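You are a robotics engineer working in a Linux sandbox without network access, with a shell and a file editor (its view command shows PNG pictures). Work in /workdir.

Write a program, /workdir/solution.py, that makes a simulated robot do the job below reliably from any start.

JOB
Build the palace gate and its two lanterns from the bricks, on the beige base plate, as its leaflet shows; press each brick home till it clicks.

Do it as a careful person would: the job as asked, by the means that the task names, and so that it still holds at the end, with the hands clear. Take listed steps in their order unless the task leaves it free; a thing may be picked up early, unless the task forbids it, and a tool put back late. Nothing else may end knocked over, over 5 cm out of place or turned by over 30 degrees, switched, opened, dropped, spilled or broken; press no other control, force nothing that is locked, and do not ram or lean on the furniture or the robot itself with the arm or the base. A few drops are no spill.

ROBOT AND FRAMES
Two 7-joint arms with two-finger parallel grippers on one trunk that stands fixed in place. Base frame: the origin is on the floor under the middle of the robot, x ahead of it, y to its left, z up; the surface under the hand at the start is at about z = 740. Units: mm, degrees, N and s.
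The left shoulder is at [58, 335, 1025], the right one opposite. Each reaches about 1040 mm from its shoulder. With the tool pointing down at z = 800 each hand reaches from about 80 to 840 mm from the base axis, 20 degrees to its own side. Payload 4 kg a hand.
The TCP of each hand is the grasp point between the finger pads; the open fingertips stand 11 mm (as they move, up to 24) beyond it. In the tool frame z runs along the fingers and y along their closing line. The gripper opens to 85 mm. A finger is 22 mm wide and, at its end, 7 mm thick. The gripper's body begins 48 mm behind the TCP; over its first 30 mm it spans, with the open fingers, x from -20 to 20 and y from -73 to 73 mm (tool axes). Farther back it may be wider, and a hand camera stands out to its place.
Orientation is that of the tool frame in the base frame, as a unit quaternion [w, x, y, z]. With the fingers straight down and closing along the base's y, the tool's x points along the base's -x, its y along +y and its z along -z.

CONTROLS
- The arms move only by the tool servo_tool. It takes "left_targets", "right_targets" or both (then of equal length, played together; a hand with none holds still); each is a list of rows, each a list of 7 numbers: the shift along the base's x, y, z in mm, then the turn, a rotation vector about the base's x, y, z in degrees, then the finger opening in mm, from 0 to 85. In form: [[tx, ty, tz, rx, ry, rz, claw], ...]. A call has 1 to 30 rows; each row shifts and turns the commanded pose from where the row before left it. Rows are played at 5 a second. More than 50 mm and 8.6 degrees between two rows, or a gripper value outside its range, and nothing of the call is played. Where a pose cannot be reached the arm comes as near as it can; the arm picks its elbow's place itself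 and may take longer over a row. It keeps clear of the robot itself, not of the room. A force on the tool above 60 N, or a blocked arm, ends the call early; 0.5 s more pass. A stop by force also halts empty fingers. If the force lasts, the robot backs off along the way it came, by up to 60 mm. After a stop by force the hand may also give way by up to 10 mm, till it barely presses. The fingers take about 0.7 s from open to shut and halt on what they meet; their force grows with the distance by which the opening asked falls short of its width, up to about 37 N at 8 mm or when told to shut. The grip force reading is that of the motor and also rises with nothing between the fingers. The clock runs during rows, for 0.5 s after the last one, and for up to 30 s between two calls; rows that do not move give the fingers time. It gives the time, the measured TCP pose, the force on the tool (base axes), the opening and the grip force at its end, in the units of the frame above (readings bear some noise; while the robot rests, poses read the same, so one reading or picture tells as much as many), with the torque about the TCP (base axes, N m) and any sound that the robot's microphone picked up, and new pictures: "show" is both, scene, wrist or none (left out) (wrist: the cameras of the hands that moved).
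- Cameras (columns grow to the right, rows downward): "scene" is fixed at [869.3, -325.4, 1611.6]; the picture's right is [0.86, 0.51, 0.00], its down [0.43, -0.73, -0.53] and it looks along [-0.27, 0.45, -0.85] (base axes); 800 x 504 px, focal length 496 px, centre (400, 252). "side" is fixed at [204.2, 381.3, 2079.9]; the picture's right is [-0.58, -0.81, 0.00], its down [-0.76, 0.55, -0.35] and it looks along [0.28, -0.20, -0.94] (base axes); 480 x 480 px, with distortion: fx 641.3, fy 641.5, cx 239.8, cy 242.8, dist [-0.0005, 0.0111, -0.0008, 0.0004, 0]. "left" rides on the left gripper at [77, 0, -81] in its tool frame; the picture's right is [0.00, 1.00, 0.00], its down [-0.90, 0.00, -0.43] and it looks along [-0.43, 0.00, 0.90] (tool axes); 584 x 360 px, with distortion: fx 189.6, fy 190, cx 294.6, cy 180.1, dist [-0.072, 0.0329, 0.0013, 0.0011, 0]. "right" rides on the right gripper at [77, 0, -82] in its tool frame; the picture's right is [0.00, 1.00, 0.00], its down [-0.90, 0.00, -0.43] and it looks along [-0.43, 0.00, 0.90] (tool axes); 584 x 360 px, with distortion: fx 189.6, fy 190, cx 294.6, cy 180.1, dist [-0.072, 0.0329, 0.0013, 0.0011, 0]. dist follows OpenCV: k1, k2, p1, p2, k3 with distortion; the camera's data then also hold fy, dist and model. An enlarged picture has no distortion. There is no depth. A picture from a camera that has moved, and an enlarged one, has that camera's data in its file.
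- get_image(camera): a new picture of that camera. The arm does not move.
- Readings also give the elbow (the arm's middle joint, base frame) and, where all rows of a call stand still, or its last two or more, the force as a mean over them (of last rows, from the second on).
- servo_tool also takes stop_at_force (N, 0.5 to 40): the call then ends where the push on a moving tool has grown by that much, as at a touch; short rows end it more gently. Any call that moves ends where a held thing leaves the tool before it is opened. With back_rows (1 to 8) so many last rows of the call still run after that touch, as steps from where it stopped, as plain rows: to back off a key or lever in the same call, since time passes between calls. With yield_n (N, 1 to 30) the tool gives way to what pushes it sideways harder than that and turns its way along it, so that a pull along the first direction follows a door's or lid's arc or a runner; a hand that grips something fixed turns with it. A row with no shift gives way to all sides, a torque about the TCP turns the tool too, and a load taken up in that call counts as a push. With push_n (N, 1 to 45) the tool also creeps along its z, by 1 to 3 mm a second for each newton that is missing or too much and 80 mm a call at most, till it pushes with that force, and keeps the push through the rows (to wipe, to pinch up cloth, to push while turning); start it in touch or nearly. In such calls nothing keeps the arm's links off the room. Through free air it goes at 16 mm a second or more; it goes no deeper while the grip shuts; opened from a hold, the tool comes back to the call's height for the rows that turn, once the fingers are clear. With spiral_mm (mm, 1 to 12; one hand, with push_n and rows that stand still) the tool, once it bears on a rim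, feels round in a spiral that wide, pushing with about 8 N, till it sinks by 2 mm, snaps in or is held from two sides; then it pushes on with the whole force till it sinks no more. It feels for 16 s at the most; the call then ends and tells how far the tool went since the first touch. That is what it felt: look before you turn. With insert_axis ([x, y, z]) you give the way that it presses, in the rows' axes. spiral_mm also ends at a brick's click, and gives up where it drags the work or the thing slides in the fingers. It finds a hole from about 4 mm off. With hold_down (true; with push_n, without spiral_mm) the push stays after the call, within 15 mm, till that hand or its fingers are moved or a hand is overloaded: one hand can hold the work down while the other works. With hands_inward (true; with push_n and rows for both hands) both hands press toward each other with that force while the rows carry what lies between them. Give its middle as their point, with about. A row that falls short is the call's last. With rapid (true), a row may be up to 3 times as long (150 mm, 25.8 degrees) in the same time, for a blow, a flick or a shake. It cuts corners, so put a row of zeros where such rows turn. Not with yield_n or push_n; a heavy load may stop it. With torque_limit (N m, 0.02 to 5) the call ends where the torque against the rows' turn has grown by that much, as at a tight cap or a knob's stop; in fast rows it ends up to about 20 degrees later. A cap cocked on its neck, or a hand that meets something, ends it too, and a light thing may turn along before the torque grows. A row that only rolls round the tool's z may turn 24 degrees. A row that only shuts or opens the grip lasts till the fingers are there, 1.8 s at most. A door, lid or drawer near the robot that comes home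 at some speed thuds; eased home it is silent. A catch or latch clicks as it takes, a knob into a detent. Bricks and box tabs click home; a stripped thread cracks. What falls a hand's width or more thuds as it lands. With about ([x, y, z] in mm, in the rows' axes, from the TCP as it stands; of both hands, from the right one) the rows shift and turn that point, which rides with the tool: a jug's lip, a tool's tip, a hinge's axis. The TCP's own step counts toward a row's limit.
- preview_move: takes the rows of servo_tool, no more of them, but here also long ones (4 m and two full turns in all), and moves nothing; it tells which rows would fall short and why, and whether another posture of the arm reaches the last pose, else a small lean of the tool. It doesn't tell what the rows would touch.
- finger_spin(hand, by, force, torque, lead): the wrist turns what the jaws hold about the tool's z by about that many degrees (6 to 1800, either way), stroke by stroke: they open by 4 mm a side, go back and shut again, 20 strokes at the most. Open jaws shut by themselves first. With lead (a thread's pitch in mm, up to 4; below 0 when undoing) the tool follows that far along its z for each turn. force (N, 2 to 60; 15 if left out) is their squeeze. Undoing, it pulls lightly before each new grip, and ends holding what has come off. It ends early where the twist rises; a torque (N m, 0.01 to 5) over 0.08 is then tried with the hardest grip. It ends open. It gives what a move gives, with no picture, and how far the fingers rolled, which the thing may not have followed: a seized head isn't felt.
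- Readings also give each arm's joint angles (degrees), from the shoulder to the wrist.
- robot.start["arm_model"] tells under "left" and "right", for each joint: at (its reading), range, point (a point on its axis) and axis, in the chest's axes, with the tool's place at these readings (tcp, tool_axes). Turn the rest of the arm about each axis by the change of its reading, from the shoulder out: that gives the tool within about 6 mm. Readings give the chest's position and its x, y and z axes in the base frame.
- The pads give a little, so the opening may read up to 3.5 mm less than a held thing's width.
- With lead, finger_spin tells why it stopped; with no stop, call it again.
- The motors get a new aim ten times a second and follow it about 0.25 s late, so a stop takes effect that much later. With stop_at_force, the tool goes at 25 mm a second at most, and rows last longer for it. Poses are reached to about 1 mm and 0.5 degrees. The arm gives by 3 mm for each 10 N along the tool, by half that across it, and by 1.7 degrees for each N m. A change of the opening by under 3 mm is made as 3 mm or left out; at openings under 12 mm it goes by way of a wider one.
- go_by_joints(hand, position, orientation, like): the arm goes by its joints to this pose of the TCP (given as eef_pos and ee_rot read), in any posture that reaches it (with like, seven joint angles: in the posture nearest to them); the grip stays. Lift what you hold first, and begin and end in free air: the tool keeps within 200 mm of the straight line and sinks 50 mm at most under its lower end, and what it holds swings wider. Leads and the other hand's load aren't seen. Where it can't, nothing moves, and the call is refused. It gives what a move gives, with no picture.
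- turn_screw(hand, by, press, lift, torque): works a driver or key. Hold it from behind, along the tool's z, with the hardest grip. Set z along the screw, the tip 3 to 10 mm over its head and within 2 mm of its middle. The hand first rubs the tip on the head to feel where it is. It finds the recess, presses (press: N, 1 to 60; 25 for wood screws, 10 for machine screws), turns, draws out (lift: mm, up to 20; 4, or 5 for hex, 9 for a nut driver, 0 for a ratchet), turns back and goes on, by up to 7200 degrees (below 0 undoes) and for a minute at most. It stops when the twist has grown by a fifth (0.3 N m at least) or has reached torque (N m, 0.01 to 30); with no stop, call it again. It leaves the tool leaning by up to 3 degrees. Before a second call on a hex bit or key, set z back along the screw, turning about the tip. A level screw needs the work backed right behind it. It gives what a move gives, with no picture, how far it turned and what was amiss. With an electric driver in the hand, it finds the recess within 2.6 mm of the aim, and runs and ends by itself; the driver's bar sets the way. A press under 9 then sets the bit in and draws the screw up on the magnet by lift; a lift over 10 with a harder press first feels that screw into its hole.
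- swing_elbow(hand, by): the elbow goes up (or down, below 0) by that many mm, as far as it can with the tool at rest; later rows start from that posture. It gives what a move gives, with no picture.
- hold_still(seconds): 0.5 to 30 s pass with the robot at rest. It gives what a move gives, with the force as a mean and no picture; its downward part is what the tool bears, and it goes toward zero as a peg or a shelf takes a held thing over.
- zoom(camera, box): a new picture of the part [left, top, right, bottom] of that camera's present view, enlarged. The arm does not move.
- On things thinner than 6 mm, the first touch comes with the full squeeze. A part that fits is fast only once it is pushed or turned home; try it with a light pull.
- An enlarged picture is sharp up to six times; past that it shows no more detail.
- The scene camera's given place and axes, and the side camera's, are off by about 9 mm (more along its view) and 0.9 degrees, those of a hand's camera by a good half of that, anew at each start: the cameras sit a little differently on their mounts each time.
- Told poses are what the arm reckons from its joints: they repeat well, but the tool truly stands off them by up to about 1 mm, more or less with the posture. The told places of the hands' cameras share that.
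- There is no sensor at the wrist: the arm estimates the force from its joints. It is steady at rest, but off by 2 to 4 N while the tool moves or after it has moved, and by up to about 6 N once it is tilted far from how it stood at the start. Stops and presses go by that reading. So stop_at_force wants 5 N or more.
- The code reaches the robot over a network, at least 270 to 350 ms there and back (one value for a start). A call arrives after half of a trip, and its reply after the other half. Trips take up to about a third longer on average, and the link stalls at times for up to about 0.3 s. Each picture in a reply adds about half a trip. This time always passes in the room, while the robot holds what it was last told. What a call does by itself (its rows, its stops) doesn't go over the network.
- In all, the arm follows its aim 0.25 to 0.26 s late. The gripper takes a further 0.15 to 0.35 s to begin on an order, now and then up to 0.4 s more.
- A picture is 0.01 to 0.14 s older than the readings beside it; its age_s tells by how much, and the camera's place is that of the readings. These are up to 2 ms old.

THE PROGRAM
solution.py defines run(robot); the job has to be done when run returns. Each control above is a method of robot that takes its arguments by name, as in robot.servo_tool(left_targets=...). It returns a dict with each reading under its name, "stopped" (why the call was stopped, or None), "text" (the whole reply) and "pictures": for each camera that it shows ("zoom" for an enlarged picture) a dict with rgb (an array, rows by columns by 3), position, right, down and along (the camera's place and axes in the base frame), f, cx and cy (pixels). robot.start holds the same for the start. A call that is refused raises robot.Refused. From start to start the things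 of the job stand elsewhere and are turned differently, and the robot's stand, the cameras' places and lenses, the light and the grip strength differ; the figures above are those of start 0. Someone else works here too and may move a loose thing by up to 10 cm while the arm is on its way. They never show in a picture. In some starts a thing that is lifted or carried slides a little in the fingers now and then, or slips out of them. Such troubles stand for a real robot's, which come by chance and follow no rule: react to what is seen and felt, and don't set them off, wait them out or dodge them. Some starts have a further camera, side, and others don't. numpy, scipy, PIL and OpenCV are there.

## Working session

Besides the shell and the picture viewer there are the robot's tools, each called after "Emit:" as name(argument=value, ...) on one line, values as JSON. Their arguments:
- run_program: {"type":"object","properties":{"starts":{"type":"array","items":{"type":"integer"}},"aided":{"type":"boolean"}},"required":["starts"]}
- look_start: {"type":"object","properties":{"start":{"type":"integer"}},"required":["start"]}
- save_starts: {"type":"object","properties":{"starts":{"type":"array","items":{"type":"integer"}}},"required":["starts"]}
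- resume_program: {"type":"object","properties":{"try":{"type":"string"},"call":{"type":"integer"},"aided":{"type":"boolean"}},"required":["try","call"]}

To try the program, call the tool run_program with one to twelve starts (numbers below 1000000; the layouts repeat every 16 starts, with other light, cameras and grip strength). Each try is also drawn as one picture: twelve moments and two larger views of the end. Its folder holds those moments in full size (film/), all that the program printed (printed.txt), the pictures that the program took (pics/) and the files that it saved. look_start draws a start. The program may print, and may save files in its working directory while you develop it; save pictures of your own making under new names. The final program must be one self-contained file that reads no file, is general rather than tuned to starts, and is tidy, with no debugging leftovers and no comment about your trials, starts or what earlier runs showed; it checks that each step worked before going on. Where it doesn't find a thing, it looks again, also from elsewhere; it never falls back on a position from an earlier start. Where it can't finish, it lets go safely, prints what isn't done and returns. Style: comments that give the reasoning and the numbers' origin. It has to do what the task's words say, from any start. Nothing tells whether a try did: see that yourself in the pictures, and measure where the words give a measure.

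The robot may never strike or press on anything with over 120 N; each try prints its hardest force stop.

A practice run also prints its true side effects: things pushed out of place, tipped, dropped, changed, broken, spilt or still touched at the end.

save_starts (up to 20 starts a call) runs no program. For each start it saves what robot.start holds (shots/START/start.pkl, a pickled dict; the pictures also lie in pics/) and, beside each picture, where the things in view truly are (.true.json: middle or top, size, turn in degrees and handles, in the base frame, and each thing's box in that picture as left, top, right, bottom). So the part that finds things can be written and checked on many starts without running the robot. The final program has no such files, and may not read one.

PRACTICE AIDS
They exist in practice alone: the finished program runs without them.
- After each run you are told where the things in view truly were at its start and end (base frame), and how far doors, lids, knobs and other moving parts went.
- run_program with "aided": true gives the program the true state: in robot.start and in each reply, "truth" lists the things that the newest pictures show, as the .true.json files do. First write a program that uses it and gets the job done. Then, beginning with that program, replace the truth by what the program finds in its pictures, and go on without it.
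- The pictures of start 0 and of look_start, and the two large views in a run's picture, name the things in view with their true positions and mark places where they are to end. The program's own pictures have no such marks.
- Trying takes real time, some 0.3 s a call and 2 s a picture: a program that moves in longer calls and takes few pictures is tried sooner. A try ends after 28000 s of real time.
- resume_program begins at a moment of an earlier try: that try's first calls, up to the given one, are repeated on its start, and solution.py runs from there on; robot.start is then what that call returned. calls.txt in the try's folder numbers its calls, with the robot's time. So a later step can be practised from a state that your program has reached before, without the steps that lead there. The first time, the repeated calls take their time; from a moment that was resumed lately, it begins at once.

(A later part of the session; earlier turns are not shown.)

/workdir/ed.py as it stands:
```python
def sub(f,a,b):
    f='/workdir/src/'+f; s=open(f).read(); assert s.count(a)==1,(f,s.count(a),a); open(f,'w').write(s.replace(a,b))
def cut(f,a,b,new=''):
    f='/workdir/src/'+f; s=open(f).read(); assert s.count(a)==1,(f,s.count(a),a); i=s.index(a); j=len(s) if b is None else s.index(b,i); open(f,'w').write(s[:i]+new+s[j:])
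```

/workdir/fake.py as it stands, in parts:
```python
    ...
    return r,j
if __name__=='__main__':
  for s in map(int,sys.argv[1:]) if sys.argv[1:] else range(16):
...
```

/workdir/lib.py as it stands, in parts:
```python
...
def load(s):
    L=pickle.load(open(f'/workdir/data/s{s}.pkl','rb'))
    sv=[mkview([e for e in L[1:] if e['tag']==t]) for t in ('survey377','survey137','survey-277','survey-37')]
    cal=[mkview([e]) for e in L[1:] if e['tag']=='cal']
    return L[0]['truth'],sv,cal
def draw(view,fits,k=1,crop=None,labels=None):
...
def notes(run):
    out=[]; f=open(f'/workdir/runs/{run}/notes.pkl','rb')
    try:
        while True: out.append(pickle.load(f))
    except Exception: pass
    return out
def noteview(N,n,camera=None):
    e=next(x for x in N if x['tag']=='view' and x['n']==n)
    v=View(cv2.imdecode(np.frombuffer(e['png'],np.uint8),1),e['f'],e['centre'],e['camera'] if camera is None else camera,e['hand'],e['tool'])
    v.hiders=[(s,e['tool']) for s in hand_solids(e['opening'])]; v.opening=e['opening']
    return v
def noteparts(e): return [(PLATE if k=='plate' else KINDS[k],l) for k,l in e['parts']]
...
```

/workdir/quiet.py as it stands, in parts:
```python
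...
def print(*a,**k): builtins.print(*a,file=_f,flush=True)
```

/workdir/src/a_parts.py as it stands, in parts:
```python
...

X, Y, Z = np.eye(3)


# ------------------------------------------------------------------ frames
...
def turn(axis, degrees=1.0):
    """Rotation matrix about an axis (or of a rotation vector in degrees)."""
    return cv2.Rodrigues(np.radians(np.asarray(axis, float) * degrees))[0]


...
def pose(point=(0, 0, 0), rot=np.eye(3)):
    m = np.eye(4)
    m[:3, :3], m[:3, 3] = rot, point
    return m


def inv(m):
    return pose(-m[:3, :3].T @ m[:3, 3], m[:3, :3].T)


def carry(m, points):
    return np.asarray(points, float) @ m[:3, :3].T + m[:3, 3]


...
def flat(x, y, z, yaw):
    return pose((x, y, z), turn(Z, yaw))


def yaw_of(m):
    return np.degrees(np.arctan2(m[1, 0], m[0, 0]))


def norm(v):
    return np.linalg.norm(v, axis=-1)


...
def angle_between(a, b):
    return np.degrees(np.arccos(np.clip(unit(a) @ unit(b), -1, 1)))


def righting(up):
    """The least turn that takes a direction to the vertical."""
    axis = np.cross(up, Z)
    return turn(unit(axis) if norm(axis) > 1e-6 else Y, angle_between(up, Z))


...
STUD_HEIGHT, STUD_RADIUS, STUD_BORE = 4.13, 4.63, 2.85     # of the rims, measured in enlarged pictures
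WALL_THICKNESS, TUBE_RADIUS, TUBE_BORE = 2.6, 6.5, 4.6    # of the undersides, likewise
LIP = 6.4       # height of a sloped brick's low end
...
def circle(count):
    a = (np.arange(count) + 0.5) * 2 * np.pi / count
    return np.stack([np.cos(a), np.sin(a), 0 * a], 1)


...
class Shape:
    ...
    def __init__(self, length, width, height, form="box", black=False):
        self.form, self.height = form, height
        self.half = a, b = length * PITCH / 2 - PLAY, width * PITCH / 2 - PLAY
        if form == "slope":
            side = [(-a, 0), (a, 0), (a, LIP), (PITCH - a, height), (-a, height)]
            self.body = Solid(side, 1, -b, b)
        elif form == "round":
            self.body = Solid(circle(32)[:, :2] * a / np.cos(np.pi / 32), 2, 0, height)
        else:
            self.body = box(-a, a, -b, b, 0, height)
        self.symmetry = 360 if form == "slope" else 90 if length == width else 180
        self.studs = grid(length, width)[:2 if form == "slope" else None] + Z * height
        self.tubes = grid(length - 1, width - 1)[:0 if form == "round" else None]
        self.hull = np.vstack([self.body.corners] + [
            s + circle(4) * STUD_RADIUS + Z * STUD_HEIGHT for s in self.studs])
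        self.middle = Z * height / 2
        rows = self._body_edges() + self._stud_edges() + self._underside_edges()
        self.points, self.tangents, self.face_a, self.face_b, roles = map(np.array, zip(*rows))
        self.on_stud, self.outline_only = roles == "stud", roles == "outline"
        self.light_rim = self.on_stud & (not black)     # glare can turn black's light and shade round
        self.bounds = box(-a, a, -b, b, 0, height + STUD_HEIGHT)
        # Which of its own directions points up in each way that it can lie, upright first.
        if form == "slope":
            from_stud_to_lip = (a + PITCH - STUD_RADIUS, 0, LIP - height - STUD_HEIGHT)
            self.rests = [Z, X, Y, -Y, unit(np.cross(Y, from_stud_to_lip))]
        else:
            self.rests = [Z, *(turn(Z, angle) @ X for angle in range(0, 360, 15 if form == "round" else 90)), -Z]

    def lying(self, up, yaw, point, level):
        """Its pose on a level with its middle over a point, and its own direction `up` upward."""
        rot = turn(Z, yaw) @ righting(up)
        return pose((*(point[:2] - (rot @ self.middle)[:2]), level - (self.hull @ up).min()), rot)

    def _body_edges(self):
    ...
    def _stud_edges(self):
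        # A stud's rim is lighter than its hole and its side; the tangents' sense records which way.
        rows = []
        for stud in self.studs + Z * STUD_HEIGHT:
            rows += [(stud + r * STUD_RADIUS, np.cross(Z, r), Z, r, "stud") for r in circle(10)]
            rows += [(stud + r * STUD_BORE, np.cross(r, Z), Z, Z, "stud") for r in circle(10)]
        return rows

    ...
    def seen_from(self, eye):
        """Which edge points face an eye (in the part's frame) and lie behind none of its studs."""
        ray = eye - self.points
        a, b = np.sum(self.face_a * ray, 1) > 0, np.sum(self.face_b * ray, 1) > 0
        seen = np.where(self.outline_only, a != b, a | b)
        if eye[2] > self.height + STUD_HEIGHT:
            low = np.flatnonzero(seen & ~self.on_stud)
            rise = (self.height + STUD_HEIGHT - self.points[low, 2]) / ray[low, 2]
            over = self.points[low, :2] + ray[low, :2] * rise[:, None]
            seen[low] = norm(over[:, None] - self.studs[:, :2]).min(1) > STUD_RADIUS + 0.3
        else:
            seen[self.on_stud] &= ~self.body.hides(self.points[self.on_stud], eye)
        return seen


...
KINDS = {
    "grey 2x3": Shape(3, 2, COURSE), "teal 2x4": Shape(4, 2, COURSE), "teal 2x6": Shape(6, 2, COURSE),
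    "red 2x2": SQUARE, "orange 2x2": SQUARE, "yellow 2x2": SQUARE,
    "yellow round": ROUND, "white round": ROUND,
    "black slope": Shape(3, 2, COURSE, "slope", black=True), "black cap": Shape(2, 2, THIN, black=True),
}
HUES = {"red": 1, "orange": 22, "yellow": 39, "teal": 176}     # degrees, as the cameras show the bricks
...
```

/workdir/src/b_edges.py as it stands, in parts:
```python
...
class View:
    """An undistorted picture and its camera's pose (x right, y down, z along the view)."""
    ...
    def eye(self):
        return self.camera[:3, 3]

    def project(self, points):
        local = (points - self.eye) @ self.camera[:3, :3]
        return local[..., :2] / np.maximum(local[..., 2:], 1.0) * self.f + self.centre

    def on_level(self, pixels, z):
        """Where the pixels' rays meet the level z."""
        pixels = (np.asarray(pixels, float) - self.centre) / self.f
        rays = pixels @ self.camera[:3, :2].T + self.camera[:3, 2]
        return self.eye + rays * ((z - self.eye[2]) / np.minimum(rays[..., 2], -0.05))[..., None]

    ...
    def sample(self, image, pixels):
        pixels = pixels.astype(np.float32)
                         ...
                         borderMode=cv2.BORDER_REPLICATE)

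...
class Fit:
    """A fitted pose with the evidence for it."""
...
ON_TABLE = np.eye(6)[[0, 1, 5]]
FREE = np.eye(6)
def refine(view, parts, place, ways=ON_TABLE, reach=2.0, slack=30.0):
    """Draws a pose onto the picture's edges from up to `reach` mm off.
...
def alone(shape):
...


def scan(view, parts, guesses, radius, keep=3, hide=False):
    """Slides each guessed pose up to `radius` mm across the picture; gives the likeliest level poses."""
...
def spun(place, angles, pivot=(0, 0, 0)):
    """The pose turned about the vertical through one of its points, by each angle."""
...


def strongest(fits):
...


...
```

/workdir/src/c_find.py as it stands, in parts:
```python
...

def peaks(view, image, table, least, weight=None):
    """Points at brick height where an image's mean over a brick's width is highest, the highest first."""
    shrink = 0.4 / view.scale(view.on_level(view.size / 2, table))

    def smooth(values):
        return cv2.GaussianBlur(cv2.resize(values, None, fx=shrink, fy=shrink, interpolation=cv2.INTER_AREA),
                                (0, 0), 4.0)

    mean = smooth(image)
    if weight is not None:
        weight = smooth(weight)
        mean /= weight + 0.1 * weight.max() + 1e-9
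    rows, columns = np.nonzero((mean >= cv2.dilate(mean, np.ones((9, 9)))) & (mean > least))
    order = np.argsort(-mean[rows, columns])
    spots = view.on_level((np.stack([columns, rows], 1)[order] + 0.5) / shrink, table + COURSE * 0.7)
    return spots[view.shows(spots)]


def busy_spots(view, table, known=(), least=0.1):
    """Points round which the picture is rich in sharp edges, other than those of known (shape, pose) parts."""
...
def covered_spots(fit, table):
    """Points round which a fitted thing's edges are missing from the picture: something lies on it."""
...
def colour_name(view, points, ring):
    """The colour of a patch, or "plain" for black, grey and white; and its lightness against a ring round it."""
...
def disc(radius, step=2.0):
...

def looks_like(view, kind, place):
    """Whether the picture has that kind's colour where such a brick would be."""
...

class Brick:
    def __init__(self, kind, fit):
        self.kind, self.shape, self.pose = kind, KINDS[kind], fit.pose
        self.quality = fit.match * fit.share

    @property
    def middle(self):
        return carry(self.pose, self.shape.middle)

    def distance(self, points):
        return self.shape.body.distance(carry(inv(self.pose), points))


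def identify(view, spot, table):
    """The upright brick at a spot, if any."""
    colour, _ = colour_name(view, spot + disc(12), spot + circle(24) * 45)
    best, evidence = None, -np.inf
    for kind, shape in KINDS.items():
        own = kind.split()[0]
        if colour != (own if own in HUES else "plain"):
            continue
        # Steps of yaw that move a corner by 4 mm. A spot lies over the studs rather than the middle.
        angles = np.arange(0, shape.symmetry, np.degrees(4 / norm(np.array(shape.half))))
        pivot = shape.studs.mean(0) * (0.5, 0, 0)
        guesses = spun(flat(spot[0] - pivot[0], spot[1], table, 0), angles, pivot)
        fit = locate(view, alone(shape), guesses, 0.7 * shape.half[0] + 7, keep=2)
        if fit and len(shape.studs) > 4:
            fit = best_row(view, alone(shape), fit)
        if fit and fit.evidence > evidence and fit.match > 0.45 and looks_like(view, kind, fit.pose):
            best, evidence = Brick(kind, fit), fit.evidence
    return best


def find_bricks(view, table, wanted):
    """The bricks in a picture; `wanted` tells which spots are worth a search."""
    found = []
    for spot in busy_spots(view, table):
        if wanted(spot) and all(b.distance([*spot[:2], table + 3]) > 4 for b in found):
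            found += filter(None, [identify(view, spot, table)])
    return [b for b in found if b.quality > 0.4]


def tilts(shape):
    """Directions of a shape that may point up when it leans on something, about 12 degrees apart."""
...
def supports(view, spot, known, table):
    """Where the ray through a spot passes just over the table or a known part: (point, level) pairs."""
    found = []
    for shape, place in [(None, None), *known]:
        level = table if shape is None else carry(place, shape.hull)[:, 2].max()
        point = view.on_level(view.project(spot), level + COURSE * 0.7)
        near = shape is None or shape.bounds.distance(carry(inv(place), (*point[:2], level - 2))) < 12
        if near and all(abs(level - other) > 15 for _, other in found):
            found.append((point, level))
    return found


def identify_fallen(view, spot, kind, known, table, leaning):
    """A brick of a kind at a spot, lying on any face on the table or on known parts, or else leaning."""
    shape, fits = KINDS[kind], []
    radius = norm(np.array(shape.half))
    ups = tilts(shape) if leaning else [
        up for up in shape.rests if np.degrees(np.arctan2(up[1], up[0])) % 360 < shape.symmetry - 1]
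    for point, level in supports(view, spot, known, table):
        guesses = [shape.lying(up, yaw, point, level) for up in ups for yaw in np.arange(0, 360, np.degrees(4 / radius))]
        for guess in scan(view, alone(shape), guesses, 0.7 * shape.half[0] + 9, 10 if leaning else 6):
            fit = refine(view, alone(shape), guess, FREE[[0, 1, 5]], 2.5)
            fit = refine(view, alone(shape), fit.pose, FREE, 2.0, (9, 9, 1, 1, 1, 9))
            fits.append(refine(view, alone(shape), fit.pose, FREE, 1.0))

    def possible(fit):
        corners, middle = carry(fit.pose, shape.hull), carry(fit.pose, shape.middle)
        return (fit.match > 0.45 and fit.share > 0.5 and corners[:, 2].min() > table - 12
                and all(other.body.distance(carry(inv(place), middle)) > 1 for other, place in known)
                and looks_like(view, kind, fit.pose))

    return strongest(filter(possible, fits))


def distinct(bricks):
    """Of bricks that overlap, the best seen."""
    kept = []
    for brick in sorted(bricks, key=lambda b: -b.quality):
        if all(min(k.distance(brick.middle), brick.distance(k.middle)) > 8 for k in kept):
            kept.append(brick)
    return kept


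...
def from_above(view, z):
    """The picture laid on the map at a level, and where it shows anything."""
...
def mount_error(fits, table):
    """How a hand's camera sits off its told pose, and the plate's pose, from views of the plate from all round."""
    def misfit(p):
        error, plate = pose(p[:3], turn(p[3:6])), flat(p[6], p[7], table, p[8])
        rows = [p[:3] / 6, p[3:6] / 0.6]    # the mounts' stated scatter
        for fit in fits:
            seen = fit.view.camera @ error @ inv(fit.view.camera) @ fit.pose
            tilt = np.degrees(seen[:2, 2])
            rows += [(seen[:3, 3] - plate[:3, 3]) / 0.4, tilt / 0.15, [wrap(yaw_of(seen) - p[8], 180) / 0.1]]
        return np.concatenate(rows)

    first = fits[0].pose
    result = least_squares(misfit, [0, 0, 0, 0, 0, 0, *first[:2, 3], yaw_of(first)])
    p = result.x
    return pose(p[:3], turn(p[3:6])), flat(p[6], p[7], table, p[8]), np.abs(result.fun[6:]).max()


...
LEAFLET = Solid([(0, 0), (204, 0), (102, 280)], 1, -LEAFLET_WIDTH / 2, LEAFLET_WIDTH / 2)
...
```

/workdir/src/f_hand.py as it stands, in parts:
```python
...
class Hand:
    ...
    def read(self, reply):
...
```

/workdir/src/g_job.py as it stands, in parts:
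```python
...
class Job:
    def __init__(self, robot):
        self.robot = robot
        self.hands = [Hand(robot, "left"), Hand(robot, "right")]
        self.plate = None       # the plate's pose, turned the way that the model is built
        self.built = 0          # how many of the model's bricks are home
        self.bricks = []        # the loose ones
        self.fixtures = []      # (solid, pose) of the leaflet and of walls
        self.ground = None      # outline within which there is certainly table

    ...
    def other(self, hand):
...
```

View /workdir/v/t.png

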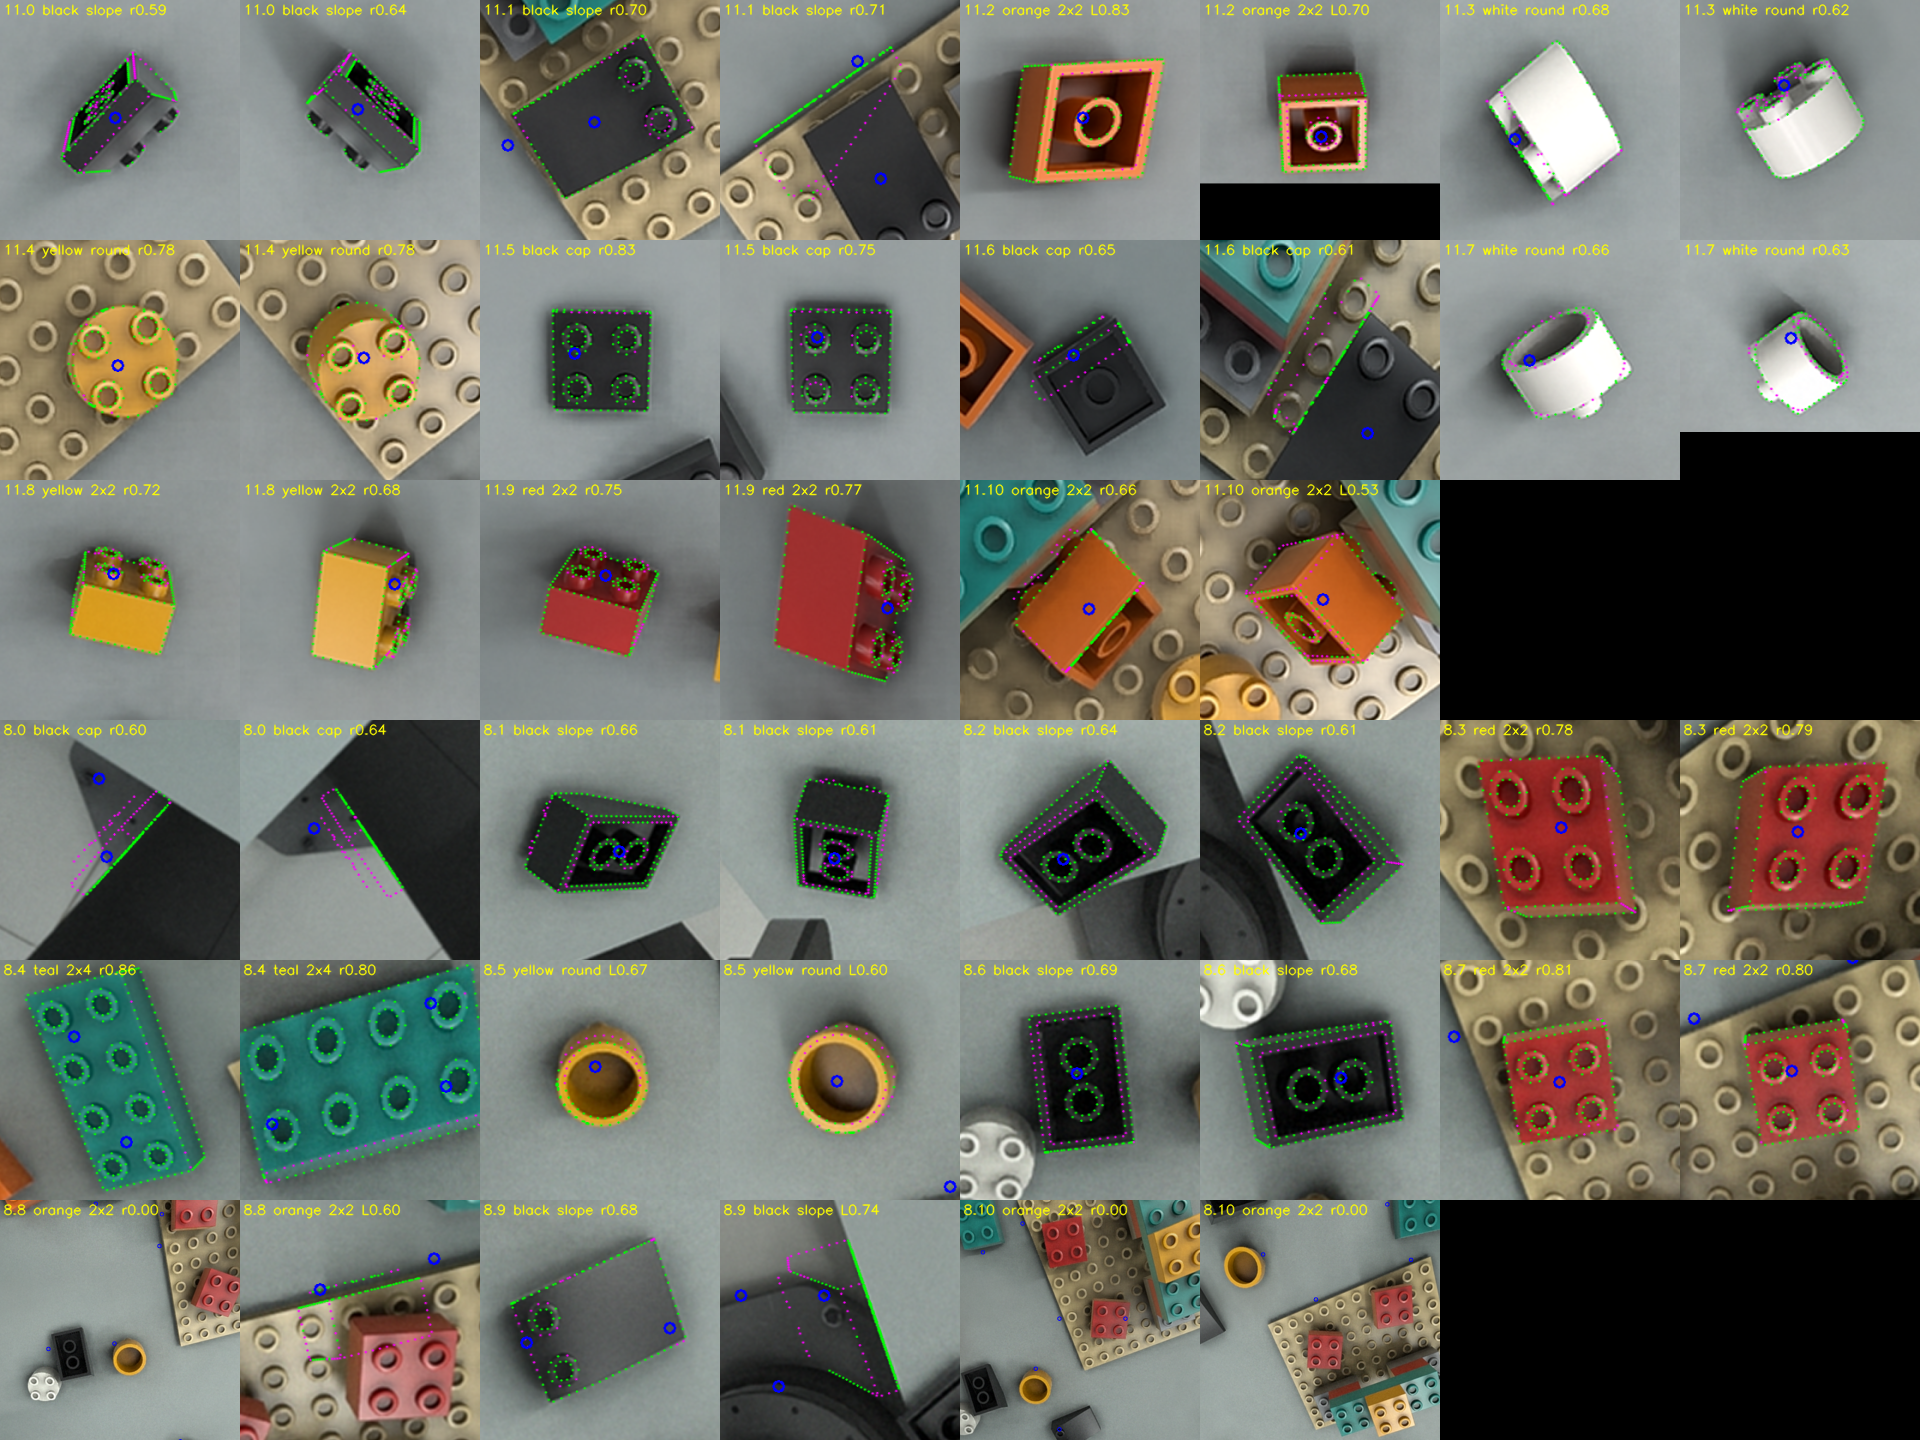

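```bash
cd /workdir && cat > tu.py <<'EOF'
from lib import *
# rectify undersides
ims=[]
for f,i in (('11_2',0),('8_6',0),('8_6',1),('8_2',1)):
    run,kind,rgb,ff,c,cam,P,m=pickle.load(open(f'data/fall_{f}.pkl','rb'))[i]
    v=View(rgb,ff,c,cam); sh=KINDS[kind]
    g=np.mgrid[-18:18:.1,-26:26:.1].transpose(1,2,0)[...,::-1]; pts=np.dstack([g,np.zeros(g.shape[:2])])
    im=v.sample(np.float32(v.rgb),v.project(carry(P,pts))); t=np.sqrt(im.mean(2)); 
    prof=t[:,230:290].mean(1); d=np.abs(np.gradient(cv2.GaussianBlur(prof[:,None],(0,0),2).ravel()))
    pk=[k for k in range(1,len(d)-1) if d[k]>d[k-1] and d[k]>=d[k+1] and d[k]>.25*d.max()]
    print(f,'y edges',np.array(pk)/10-18)
    for tube in sh.tubes:
        r=np.arange(1,9,.1); pr=np.array([v.sample(v.tone,v.project(carry(P,tube+circle(40)*x))[None]).mean() for x in r]); d=np.gradient(pr); print('  tube',r[d.argmax()],r[d.argmin()])
    ims.append(np.uint8(np.clip(np.sqrt(im/255)*255,0,255))[:,:,::-1])
cv2.imwrite('v/t.png',np.vstack([np.hstack(ims[:2]),np.hstack(ims[2:])]))
EOF
python3 tu.py
```

```text
11_2 y edges [-15.8 -12.8  -6.5  -4.4   4.3   6.3  12.8]
  tube 4.600000000000003 6.600000000000005
8_6 y edges [-12.7 -11.1  12.7  15.8]
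  tube 4.5000000000000036 6.700000000000005
  tube 4.5000000000000036 6.500000000000005
8_6 y edges [-17.1 -15.9 -12.6  12.8  15.7]
  tube 4.400000000000003 6.700000000000005
  tube 4.5000000000000036 6.700000000000005
8_2 y edges [-17.6 -15.7 -12.6  -8.7  12.4]
  tube 4.400000000000003 6.700000000000005
  tube 4.5000000000000036 6.600000000000005
```

```bash
cd /workdir && python3 - <<'EOF'
from ed import *
import re
sub('a_parts.py','= 2.6, 6.5, 4.6    #','= 3.2, 6.6, 4.5    #')
sub('a_parts.py','''X, Y, Z = np.eye(3)
''','''X, Y, Z = np.eye(3)
TABLE = 740.0       # the table's height, from the task's description
''')
sub('a_parts.py','''    def lying(self, up, yaw, point, level):
        """Its pose on a level with its middle over a point, and its own direction `up` upward."""
        rot = turn(Z, yaw) @ righting(up)
        return pose((*(point[:2] - (rot @ self.middle)[:2]), level - (self.hull @ up).min()), rot)
''','''    def lying(self, rot, point, level=TABLE):
        """Its pose on a level, turned so and with its middle over a point."""
        return pose((*(point[:2] - (rot @ self.middle)[:2]), level - (self.hull @ rot[2]).min()), rot)
''')
sub('a_parts.py','''        self.on_stud, self.outline_only = roles == "stud", roles == "outline"
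''','''        self.on_stud, self.outline_only, self.under = roles == "stud", roles == "outline", roles == "under"
''')
sub('a_parts.py','''        seen = np.where(self.outline_only, a != b, a | b)
''','''        seen = np.where(self.outline_only, a != b, a | b)
        # Seen edge on, a face's pattern shrinks to a line, which any edge would seem to bear out.
        grazing = np.abs(ray[:, 2]) < 0.25 * norm(ray)
        seen &= ~(grazing & (self.under | self.on_stud & ~b))
''')
sub('a_parts.py','np.cross(r, Z), Z, Z, "stud")','np.cross(r, Z), Z, 0 * Z, "stud")')
s=open('src/c_find.py').read()
s=s.replace(', table, ',', ').replace(', table)',')').replace('table +','TABLE +').replace('table -','TABLE -').replace('level = table','level = TABLE')
open('src/c_find.py','w').write(s)
EOF
git diff 2>/dev/null | head -0; diff <(cat src_015/c_find.py) src/c_find.py | grep '^>' | grep -n "flat(\|on_level\|from_above\|table" | cut -c1-170
```

```text
3:>     shrink = 0.4 / view.scale(view.on_level(view.size / 2))
15:>     spots = view.on_level((np.stack([columns, rows], 1)[order] + 0.5) / shrink, TABLE + COURSE * 0.7)
42:>         guesses = spun(flat(spot[0] - pivot[0], spot[1], 0), angles, pivot)
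54:>     """Where the ray through a spot passes just over the table or a known part: (point, level) pairs."""
58:>         point = view.on_level(view.project(spot), level + COURSE * 0.7)
66:>     """A brick of a kind at a spot, lying on any face on the table or on known parts, or else leaning."""
88:>         rgb, shown = from_above(view, TABLE + THIN + 2)
91:>             guess = flat(x, y, yaw)
93:>         error, plate = pose(p[:3], turn(p[3:6])), flat(p[6], p[7], p[8])
94:>     return pose(p[:3], turn(p[3:6])), flat(p[6], p[7], p[8]), np.abs(result.fun[6:]).max()
96:>         rgb, shown = from_above(view)
99:>     return flat(*middle, yaw - 90) if score > 0.1 else None
102:>     return flat(*middle, yaw + 90 - 90 * side) if score > 0.1 else None
```

```bash
cd /workdir && python3 - <<'EOF'
from ed import *
F='c_find.py'
sub(F,'view.on_level(view.size / 2))','view.on_level(view.size / 2, TABLE))')
sub(F,'spot[1], 0), angles','spot[1], TABLE, 0), angles')
sub(F,'flat(x, y, yaw)','flat(x, y, TABLE, yaw)')
sub(F,'plate = pose(p[:3], turn(p[3:6])), flat(p[6], p[7], p[8])','plate = pose(p[:3], turn(p[3:6])), flat(p[6], p[7], TABLE, p[8])')
sub(F,'''    return pose(p[:3], turn(p[3:6])), flat(p[6], p[7], p[8]), np.abs(result.fun[6:]).max()''','''    return pose(p[:3], turn(p[3:6])), flat(p[6], p[7], TABLE, p[8])''')
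sub(F,'''    result = least_squares(misfit, [0, 0, 0, 0, 0, 0, *first[:2, 3], yaw_of(first)])
    p = result.x
''','''    p = least_squares(misfit, [0, 0, 0, 0, 0, 0, *first[:2, 3], yaw_of(first)]).x
''')
sub(F,'from_above(view)\n','from_above(view, TABLE)\n')
sub(F,'flat(*middle, yaw - 90)','flat(*middle, TABLE, yaw - 90)')
sub(F,'flat(*middle, yaw + 90','flat(*middle, TABLE, yaw + 90')
cut(F,'class Brick:','def identify(','''class Brick:
    """A loose brick."""

    def __init__(self, kind, place, quality=1.0):
        self.kind, self.shape, self.pose, self.quality = kind, KINDS[kind], place, quality

    @property
    def middle(self):
        return carry(self.pose, self.shape.middle)

    @property
    def up(self):
        """Its own direction that points upward."""
        return self.pose[2, :3]

    @property
    def standing(self):
        """Whether it is upright on the table."""
        return self.up[2] > 0.9999 and abs(self.pose[2, 3] - TABLE) < 0.1

    def distance(self, points):
        return self.shape.body.distance(carry(inv(self.pose), points))


''')
sub(F,'Brick(kind, fit), fit.evidence','Brick(kind, fit.pose, fit.match * fit.share), fit.evidence')
sub(F,'''    """The bricks in a picture; `wanted`''','''    """The upright bricks in a picture; `wanted`''')
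cut(F,'def identify_fallen','def distinct','''def fit_fallen(view, spot, kind, known, leaning):
    """The fit of a brick at a spot that lies on any face, on the table or on known parts, or else leans."""
    shape, fits = KINDS[kind], []
    parts, yaws = alone(shape), np.arange(0, 360, np.degrees(4 / norm(np.array(shape.half))))
    ups = tilts(shape) if leaning else [
        up for up in shape.rests if np.degrees(np.arctan2(up[1], up[0]) + 0.01) % 360 < shape.symmetry]
    turns = [turn(Z, yaw) @ rot for rot in map(righting, ups) for yaw in yaws]
    for point, level in supports(view, spot, known):
        guesses = [shape.lying(rot, point, level) for rot in turns]
        for guess in scan(view, parts, guesses, 0.7 * shape.half[0] + 9, 12 if leaning else 8):
            fit = refine(view, parts, guess, ON_TABLE, 2.5)
            fits.append(refine(view, parts, refine(view, parts, fit.pose, FREE).pose, FREE, 1.0))

    def possible(fit):
        middle = carry(fit.pose, shape.middle)
        return (fit.match > 0.48 and fit.share > 0.5 and carry(fit.pose, shape.hull)[:, 2].min() > TABLE - 10
                and all(other.body.distance(carry(inv(place), middle)) > 1 for other, place in known)
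                and looks_like(view, kind, fit.pose))

    return strongest(filter(possible, fits))


def find_fallen(view, spots, kind, known):
    """A brick of a kind, however it lies, at one of the spots (the likeliest first), or None."""
    colour = kind.split()[0]
    # The beige of the plate round a black, grey or white brick may pass for yellow.
    names = (colour,) if colour in HUES else ("plain", "yellow", None)
    spots = [spot for spot in spots if colour_name(view, spot + disc(12), spot + circle(24) * 45)[0] in names]
    best = None
    for leaning, count in ((False, 12), (True, 3)):     # the search through all tilts takes seconds a spot
        for spot in spots[:count]:
            best = strongest(filter(None, [best, fit_fallen(view, spot, kind, known, leaning)]))
        if best and best.match > 0.6:
            break
        if best:
            spots.insert(0, carry(best.pose, KINDS[kind].middle))
    return best


''')
EOF
cat > tf.py <<'EOF'
from lib import *
import sys
def plate_fit(v,e):
    parts=noteparts(e); g=scan(v,parts,spun(e['plate'],(-2,0,2)),7,1,True)
    return refine(v,parts,refine(v,parts,g[0] if g else e['plate'],FREE[[0,1,2,5]],2.0,(30,30,1,30)).pose,FREE,.8,(30,30,1,.2,.2,30))
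def search(v,e,extra):
    pf=plate_fit(v,e); P=pf.pose if pf.match>.45 else e['plate']
    known=[(s,P@l) for s,l in noteparts(e)]+[(KINDS[k],p) for k,p in e['bricks']+extra]
    hid=v.hiders; v.hiders=hid+[(s.bounds,p) for s,p in known[len(e['parts']):]]
    cov=list(covered_spots(Fit(v,noteparts(e),P)))
    v.hiders=hid
    spots=[s for s in list(busy_spots(v,known,.07))+cov if norm(s[:2]-e['point'][:2])<250 and s[0]>280 and LEAFLET.distance(carry(inv(e['fixtures'][0]),(*s[:2],743)))>-5]
    spots.sort(key=lambda s:norm(s[:2]-e['point'][:2]))
    v.hiders=hid+[(s.body,p) for s,p in known[1:]]
    f=find_fallen(v,spots,e['kind'],known)
    v.hiders=hid
    return f,spots
if __name__=='__main__':
  ims=[]
  for run in sys.argv[2:]:
    N=notes('016_start'+run); E=[e for e in N if e['tag']=='drop']; extra=[]
    for t in sorted({e['trial'] for e in E}):
        res=[]; t0=time.time()
        for e in [e for e in E if e['trial']==t]:
            v=noteview(N,e['n'],e['camera'])
            f,sp=search(v,e,extra); st=''
            res.append((f,st,len(sp)))
            c=carry(f.pose,KINDS[e['kind']].middle) if f else np.array([*e['point'][:2],750.]); px=np.clip(v.project(c).astype(int),0,v.size)
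            im=draw(v,[f] if f else [],2)
            for s in sp: cv2.circle(im,tuple((v.project(s)*2).astype(int)),6,(255,0,0),2)
            r=140 if f else 490
            im=cv2.resize(cv2.copyMakeBorder(im,500,500,500,500,0)[px[1]*2+500-r:px[1]*2+500+r,px[0]*2+500-r:px[0]*2+500+r],(240,240),interpolation=cv2.INTER_AREA)
            cv2.putText(im,'%s.%d %s %s%.2f'%(run,t,e['kind'],st,f.match if f else 0),(3,14),0,.45,(0,255,255),1,cv2.LINE_AA); ims.append(im)
        sh=KINDS[e['kind']]; fs=[r[0] for r in res if r[0]]
        d=(norm(carry(fs[0].pose,sh.middle)-carry(fs[1].pose,sh.middle)),angle_between(fs[0].pose[:3,2],fs[1].pose[:3,2])) if len(fs)==2 else (99,99)
        good=d[0]<6 and d[1]<8
        if good: del ims[-2:]
        print(run,t,e['kind'],' | '.join('%s%d '%r[1:]+('%.2f e%.0f low %.0f'%(r[0].match,r[0].evidence,carry(r[0].pose,sh.hull)[:,2].min()-740) if r[0] else '-') for r in res),
              'd %.1f %.0f'%d,'upz %.2f'%strongest(fs).pose[2,2] if fs else '','%.0fs'%(time.time()-t0),'' if good else '***',flush=True)
        if fs and strongest(fs).match>.5: extra.append((e['kind'],strongest(fs).pose))
  while len(ims)%8: ims.append(ims[0]*0)
  cv2.imwrite(f'v/{sys.argv[1]}.png',np.vstack([np.hstack(ims[i:i+8]) for i in range(0,len(ims),8)]))
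EOF
(timeout 570 python3 tf.py a 11 9 12 > o1.txt 2>&1 & timeout 570 python3 tf.py b 8 13 14 > o2.txt 2>&1; wait); cat o1.txt o2.txt;  python3 -c "
import cv2,numpy as np
cv2.imwrite('v/t.png',np.vstack([cv2.imread('v/a.png'),cv2.imread('v/b.png')]))"
```

```text
11 0 black slope 14 0.62 e36 low -3 | 10 0.64 e39 low -2 d 1.4 1 upz -0.00 6s 
11 1 black slope 13 0.70 e47 low 5 | 12 0.71 e38 low 7 d 2.9 8 upz 1.00 8s ***
11 2 orange 2x2 4 0.95 e99 low 1 | 13 0.92 e95 low 0 d 0.7 1 upz -1.00 8s 
11 3 white round 8 0.62 e22 low 4 | 9 0.71 e31 low -1 d 4.8 1 upz 0.00 6s 
11 4 yellow round 6 0.84 e62 low 6 | 4 0.77 e57 low 6 d 0.6 0 upz 0.98 2s 
11 5 black cap 8 0.83 e72 low -2 | 4 0.75 e60 low -0 d 1.5 1 upz 1.00 3s 
11 6 black cap 8 0.80 e68 low 1 | 11 0.88 e79 low -4 d 3.9 5 upz -0.99 16s 
11 7 white round 5 0.73 e40 low -0 | 5 0.66 e34 low -1 d 0.8 0 upz 0.00 3s 
11 8 yellow 2x2 12 0.72 e65 low -2 | 14 0.72 e41 low -0 d 1.5 0 upz -0.00 2s 
11 9 red 2x2 20 0.75 e70 low -1 | 19 0.77 e68 low -0 d 0.9 0 upz -0.00 1s 
11 10 orange 2x2 6 0.67 e28 low 8 | 4 0.80 e79 low 7 d 4.8 19 upz -0.33 2s ***
9 0 black cap 6 0.78 e58 low -3 | 7 0.78 e65 low -2 d 2.1 1 upz -1.00 15s 
9 1 white round 13 0.51 e13 low -10 | 8 0.62 e16 low -0 d 51.4 173 upz 0.00 11s ***
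9 2 red 2x2 2 0.62 e25 low -7 | 3 0.93 e95 low -3 d 3.5 89 upz -1.00 2s ***
9 4 red 2x2 14 0.90 e80 low -1 | 8 0.87 e86 low -3 d 1.5 0 upz -1.00 8s 
9 5 black slope 5 0.64 e29 low -6 | 3 0.63 e38 low -1 d 13.6 65 upz 1.00 25s ***
9 6 orange 2x2 15 - | 13 - d 99.0 99  0s ***
9 7 teal 2x4 7 0.67 e26 low -1 | 16 0.93 e146 low -1 d 8.9 93 upz -1.00 8s ***
9 8 black slope 6 0.63 e45 low 0 | 11 0.81 e70 low -1 d 1.3 2 upz 0.98 5s 
9 9 orange 2x2 7 0.71 e35 low 1 | 10 0.72 e64 low -1 d 1.3 180 upz 0.00 1s ***
9 10 black slope 10 0.77 e94 low -1 | 18 0.66 e38 low 10 d 103.5 133 upz -0.91 57s ***
12 0 red 2x2 11 0.84 e89 low -1 | 12 0.87 e84 low -2 d 0.8 1 upz 1.00 1s 
12 1 black cap 13 0.77 e64 low -1 | 12 0.78 e68 low -1 d 0.9 1 upz -0.82 14s 
12 2 orange 2x2 6 0.64 e51 low -1 | 7 0.67 e51 low -0 d 0.4 0 upz -0.00 1s 
12 3 teal 2x6 13 0.91 e204 low 0 | 10 0.93 e213 low 0 d 0.5 0 upz -1.00 52s 
12 4 red 2x2 13 0.74 e38 low 1 | 12 0.75 e70 low -1 d 3.0 1 upz -0.01 1s 
12 5 orange 2x2 7 0.83 e82 low -0 | 12 0.87 e88 low -0 d 0.4 0 upz -0.62 4s 
12 6 yellow 2x2 10 0.74 e66 low 2 | 15 0.67 e55 low -0 d 2.6 1 upz -0.01 1s 
12 8 white round 10 - | 10 0.77 e19 low 2 d 99.0 99 upz -0.00 12s ***
12 10 red 2x2 10 0.80 e59 low -1 | 11 0.86 e78 low -1 d 0.4 1 upz 0.00 1s 
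8 0 black cap 9 0.50 e20 low -9 | 8 0.58 e35 low -5 d 2.5 32 upz -0.96 18s ***
8 1 black slope 9 0.77 e94 low -1 | 6 0.66 e69 low -2 d 0.5 1 upz -0.91 7s 
8 2 black slope 12 0.79 e95 low -1 | 8 0.77 e92 low -1 d 0.5 0 upz -0.91 7s 
8 3 red 2x2 11 0.78 e78 low 10 | 11 0.79 e79 low 10 d 0.6 1 upz 1.00 1s 
8 4 teal 2x4 7 0.86 e142 low -0 | 14 0.80 e125 low -1 d 0.9 1 upz 1.00 2s 
8 5 yellow round 14 0.87 e52 low -2 | 8 0.86 e50 low -1 d 1.3 0 upz -1.00 8s 
8 6 black slope 8 0.86 e98 low -3 | 10 0.87 e112 low -1 d 1.8 3 upz -0.91 8s 
8 7 red 2x2 5 0.81 e74 low 10 | 12 0.80 e72 low 11 d 0.5 1 upz 1.00 1s 
8 8 orange 2x2 13 - | 9 - d 99.0 99  0s ***
8 9 black slope 13 0.68 e44 low -1 | 10 0.59 e30 low 2 d 110.8 77 upz 1.00 37s ***
8 10 orange 2x2 9 0.85 e91 low -1 | 8 0.63 e20 low 4 d 16.5 99 upz 1.00 3s ***
13 0 yellow 2x2 9 0.56 e26 low 6 | 13 - d 99.0 99 upz -0.02 10s ***
13 1 red 2x2 3 0.63 e35 low -8 | 9 0.89 e90 low 0 d 5.5 89 upz -1.00 4s ***
13 2 teal 2x4 14 0.63 e50 low -1 | 9 0.92 e157 low -0 d 20.5 90 upz -1.00 14s ***
13 3 orange 2x2 7 0.73 e69 low -2 | 7 0.79 e77 low -2 d 0.6 0 upz -0.00 1s 
13 4 black slope 5 0.61 e41 low -1 | 8 0.74 e62 low 0 d 1.9 1 upz 1.00 3s 
13 5 red 2x2 15 0.90 e91 low -1 | 7 0.91 e81 low -1 d 0.7 5 upz -1.00 7s 
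13 7 teal 2x6 6 0.90 e216 low -0 | 11 0.68 e131 low 1 d 2.9 14 upz 0.93 3s ***
13 8 black slope 9 0.84 e61 low -1 | 10 0.68 e50 low -2 d 0.7 2 upz 1.00 6s 
13 10 black slope 10 0.75 e54 low 10 | 9 0.65 e48 low 11 d 0.6 2 upz 1.00 6s 
14 0 teal 2x4 11 0.87 e141 low -0 | 4 0.89 e147 low -0 d 1.0 3 upz -1.00 27s 
14 1 red 2x2 10 0.67 e40 low -8 | 15 0.88 e77 low -0 d 7.2 95 upz -1.00 4s ***
14 2 red 2x2 15 0.93 e96 low -0 | 16 0.50 e14 low 14 d 31.9 60 upz -1.00 6s ***
14 3 black slope 16 0.77 e64 low -5 | 10 0.73 e57 low -2 d 2.4 4 upz 1.00 8s 
14 4 black slope 10 0.66 e47 low -1 | 10 0.67 e47 low -1 d 0.5 2 upz 0.69 62s 
14 5 orange 2x2 10 0.88 e88 low 0 | 13 0.68 e36 low -5 d 2.8 93 upz -1.00 4s ***
14 6 black slope 12 0.69 e62 low 2 | 9 0.80 e94 low 1 d 2.7 4 upz -0.95 87s 
14 8 black cap 9 0.75 e54 low 6 | 11 0.70 e53 low 1 d 5.0 8 upz -1.00 14s ***
14 10 yellow round 18 0.50 e12 low -4 | 14 0.64 e23 low 0 d 162.5 148 upz -0.01 4s ***
```

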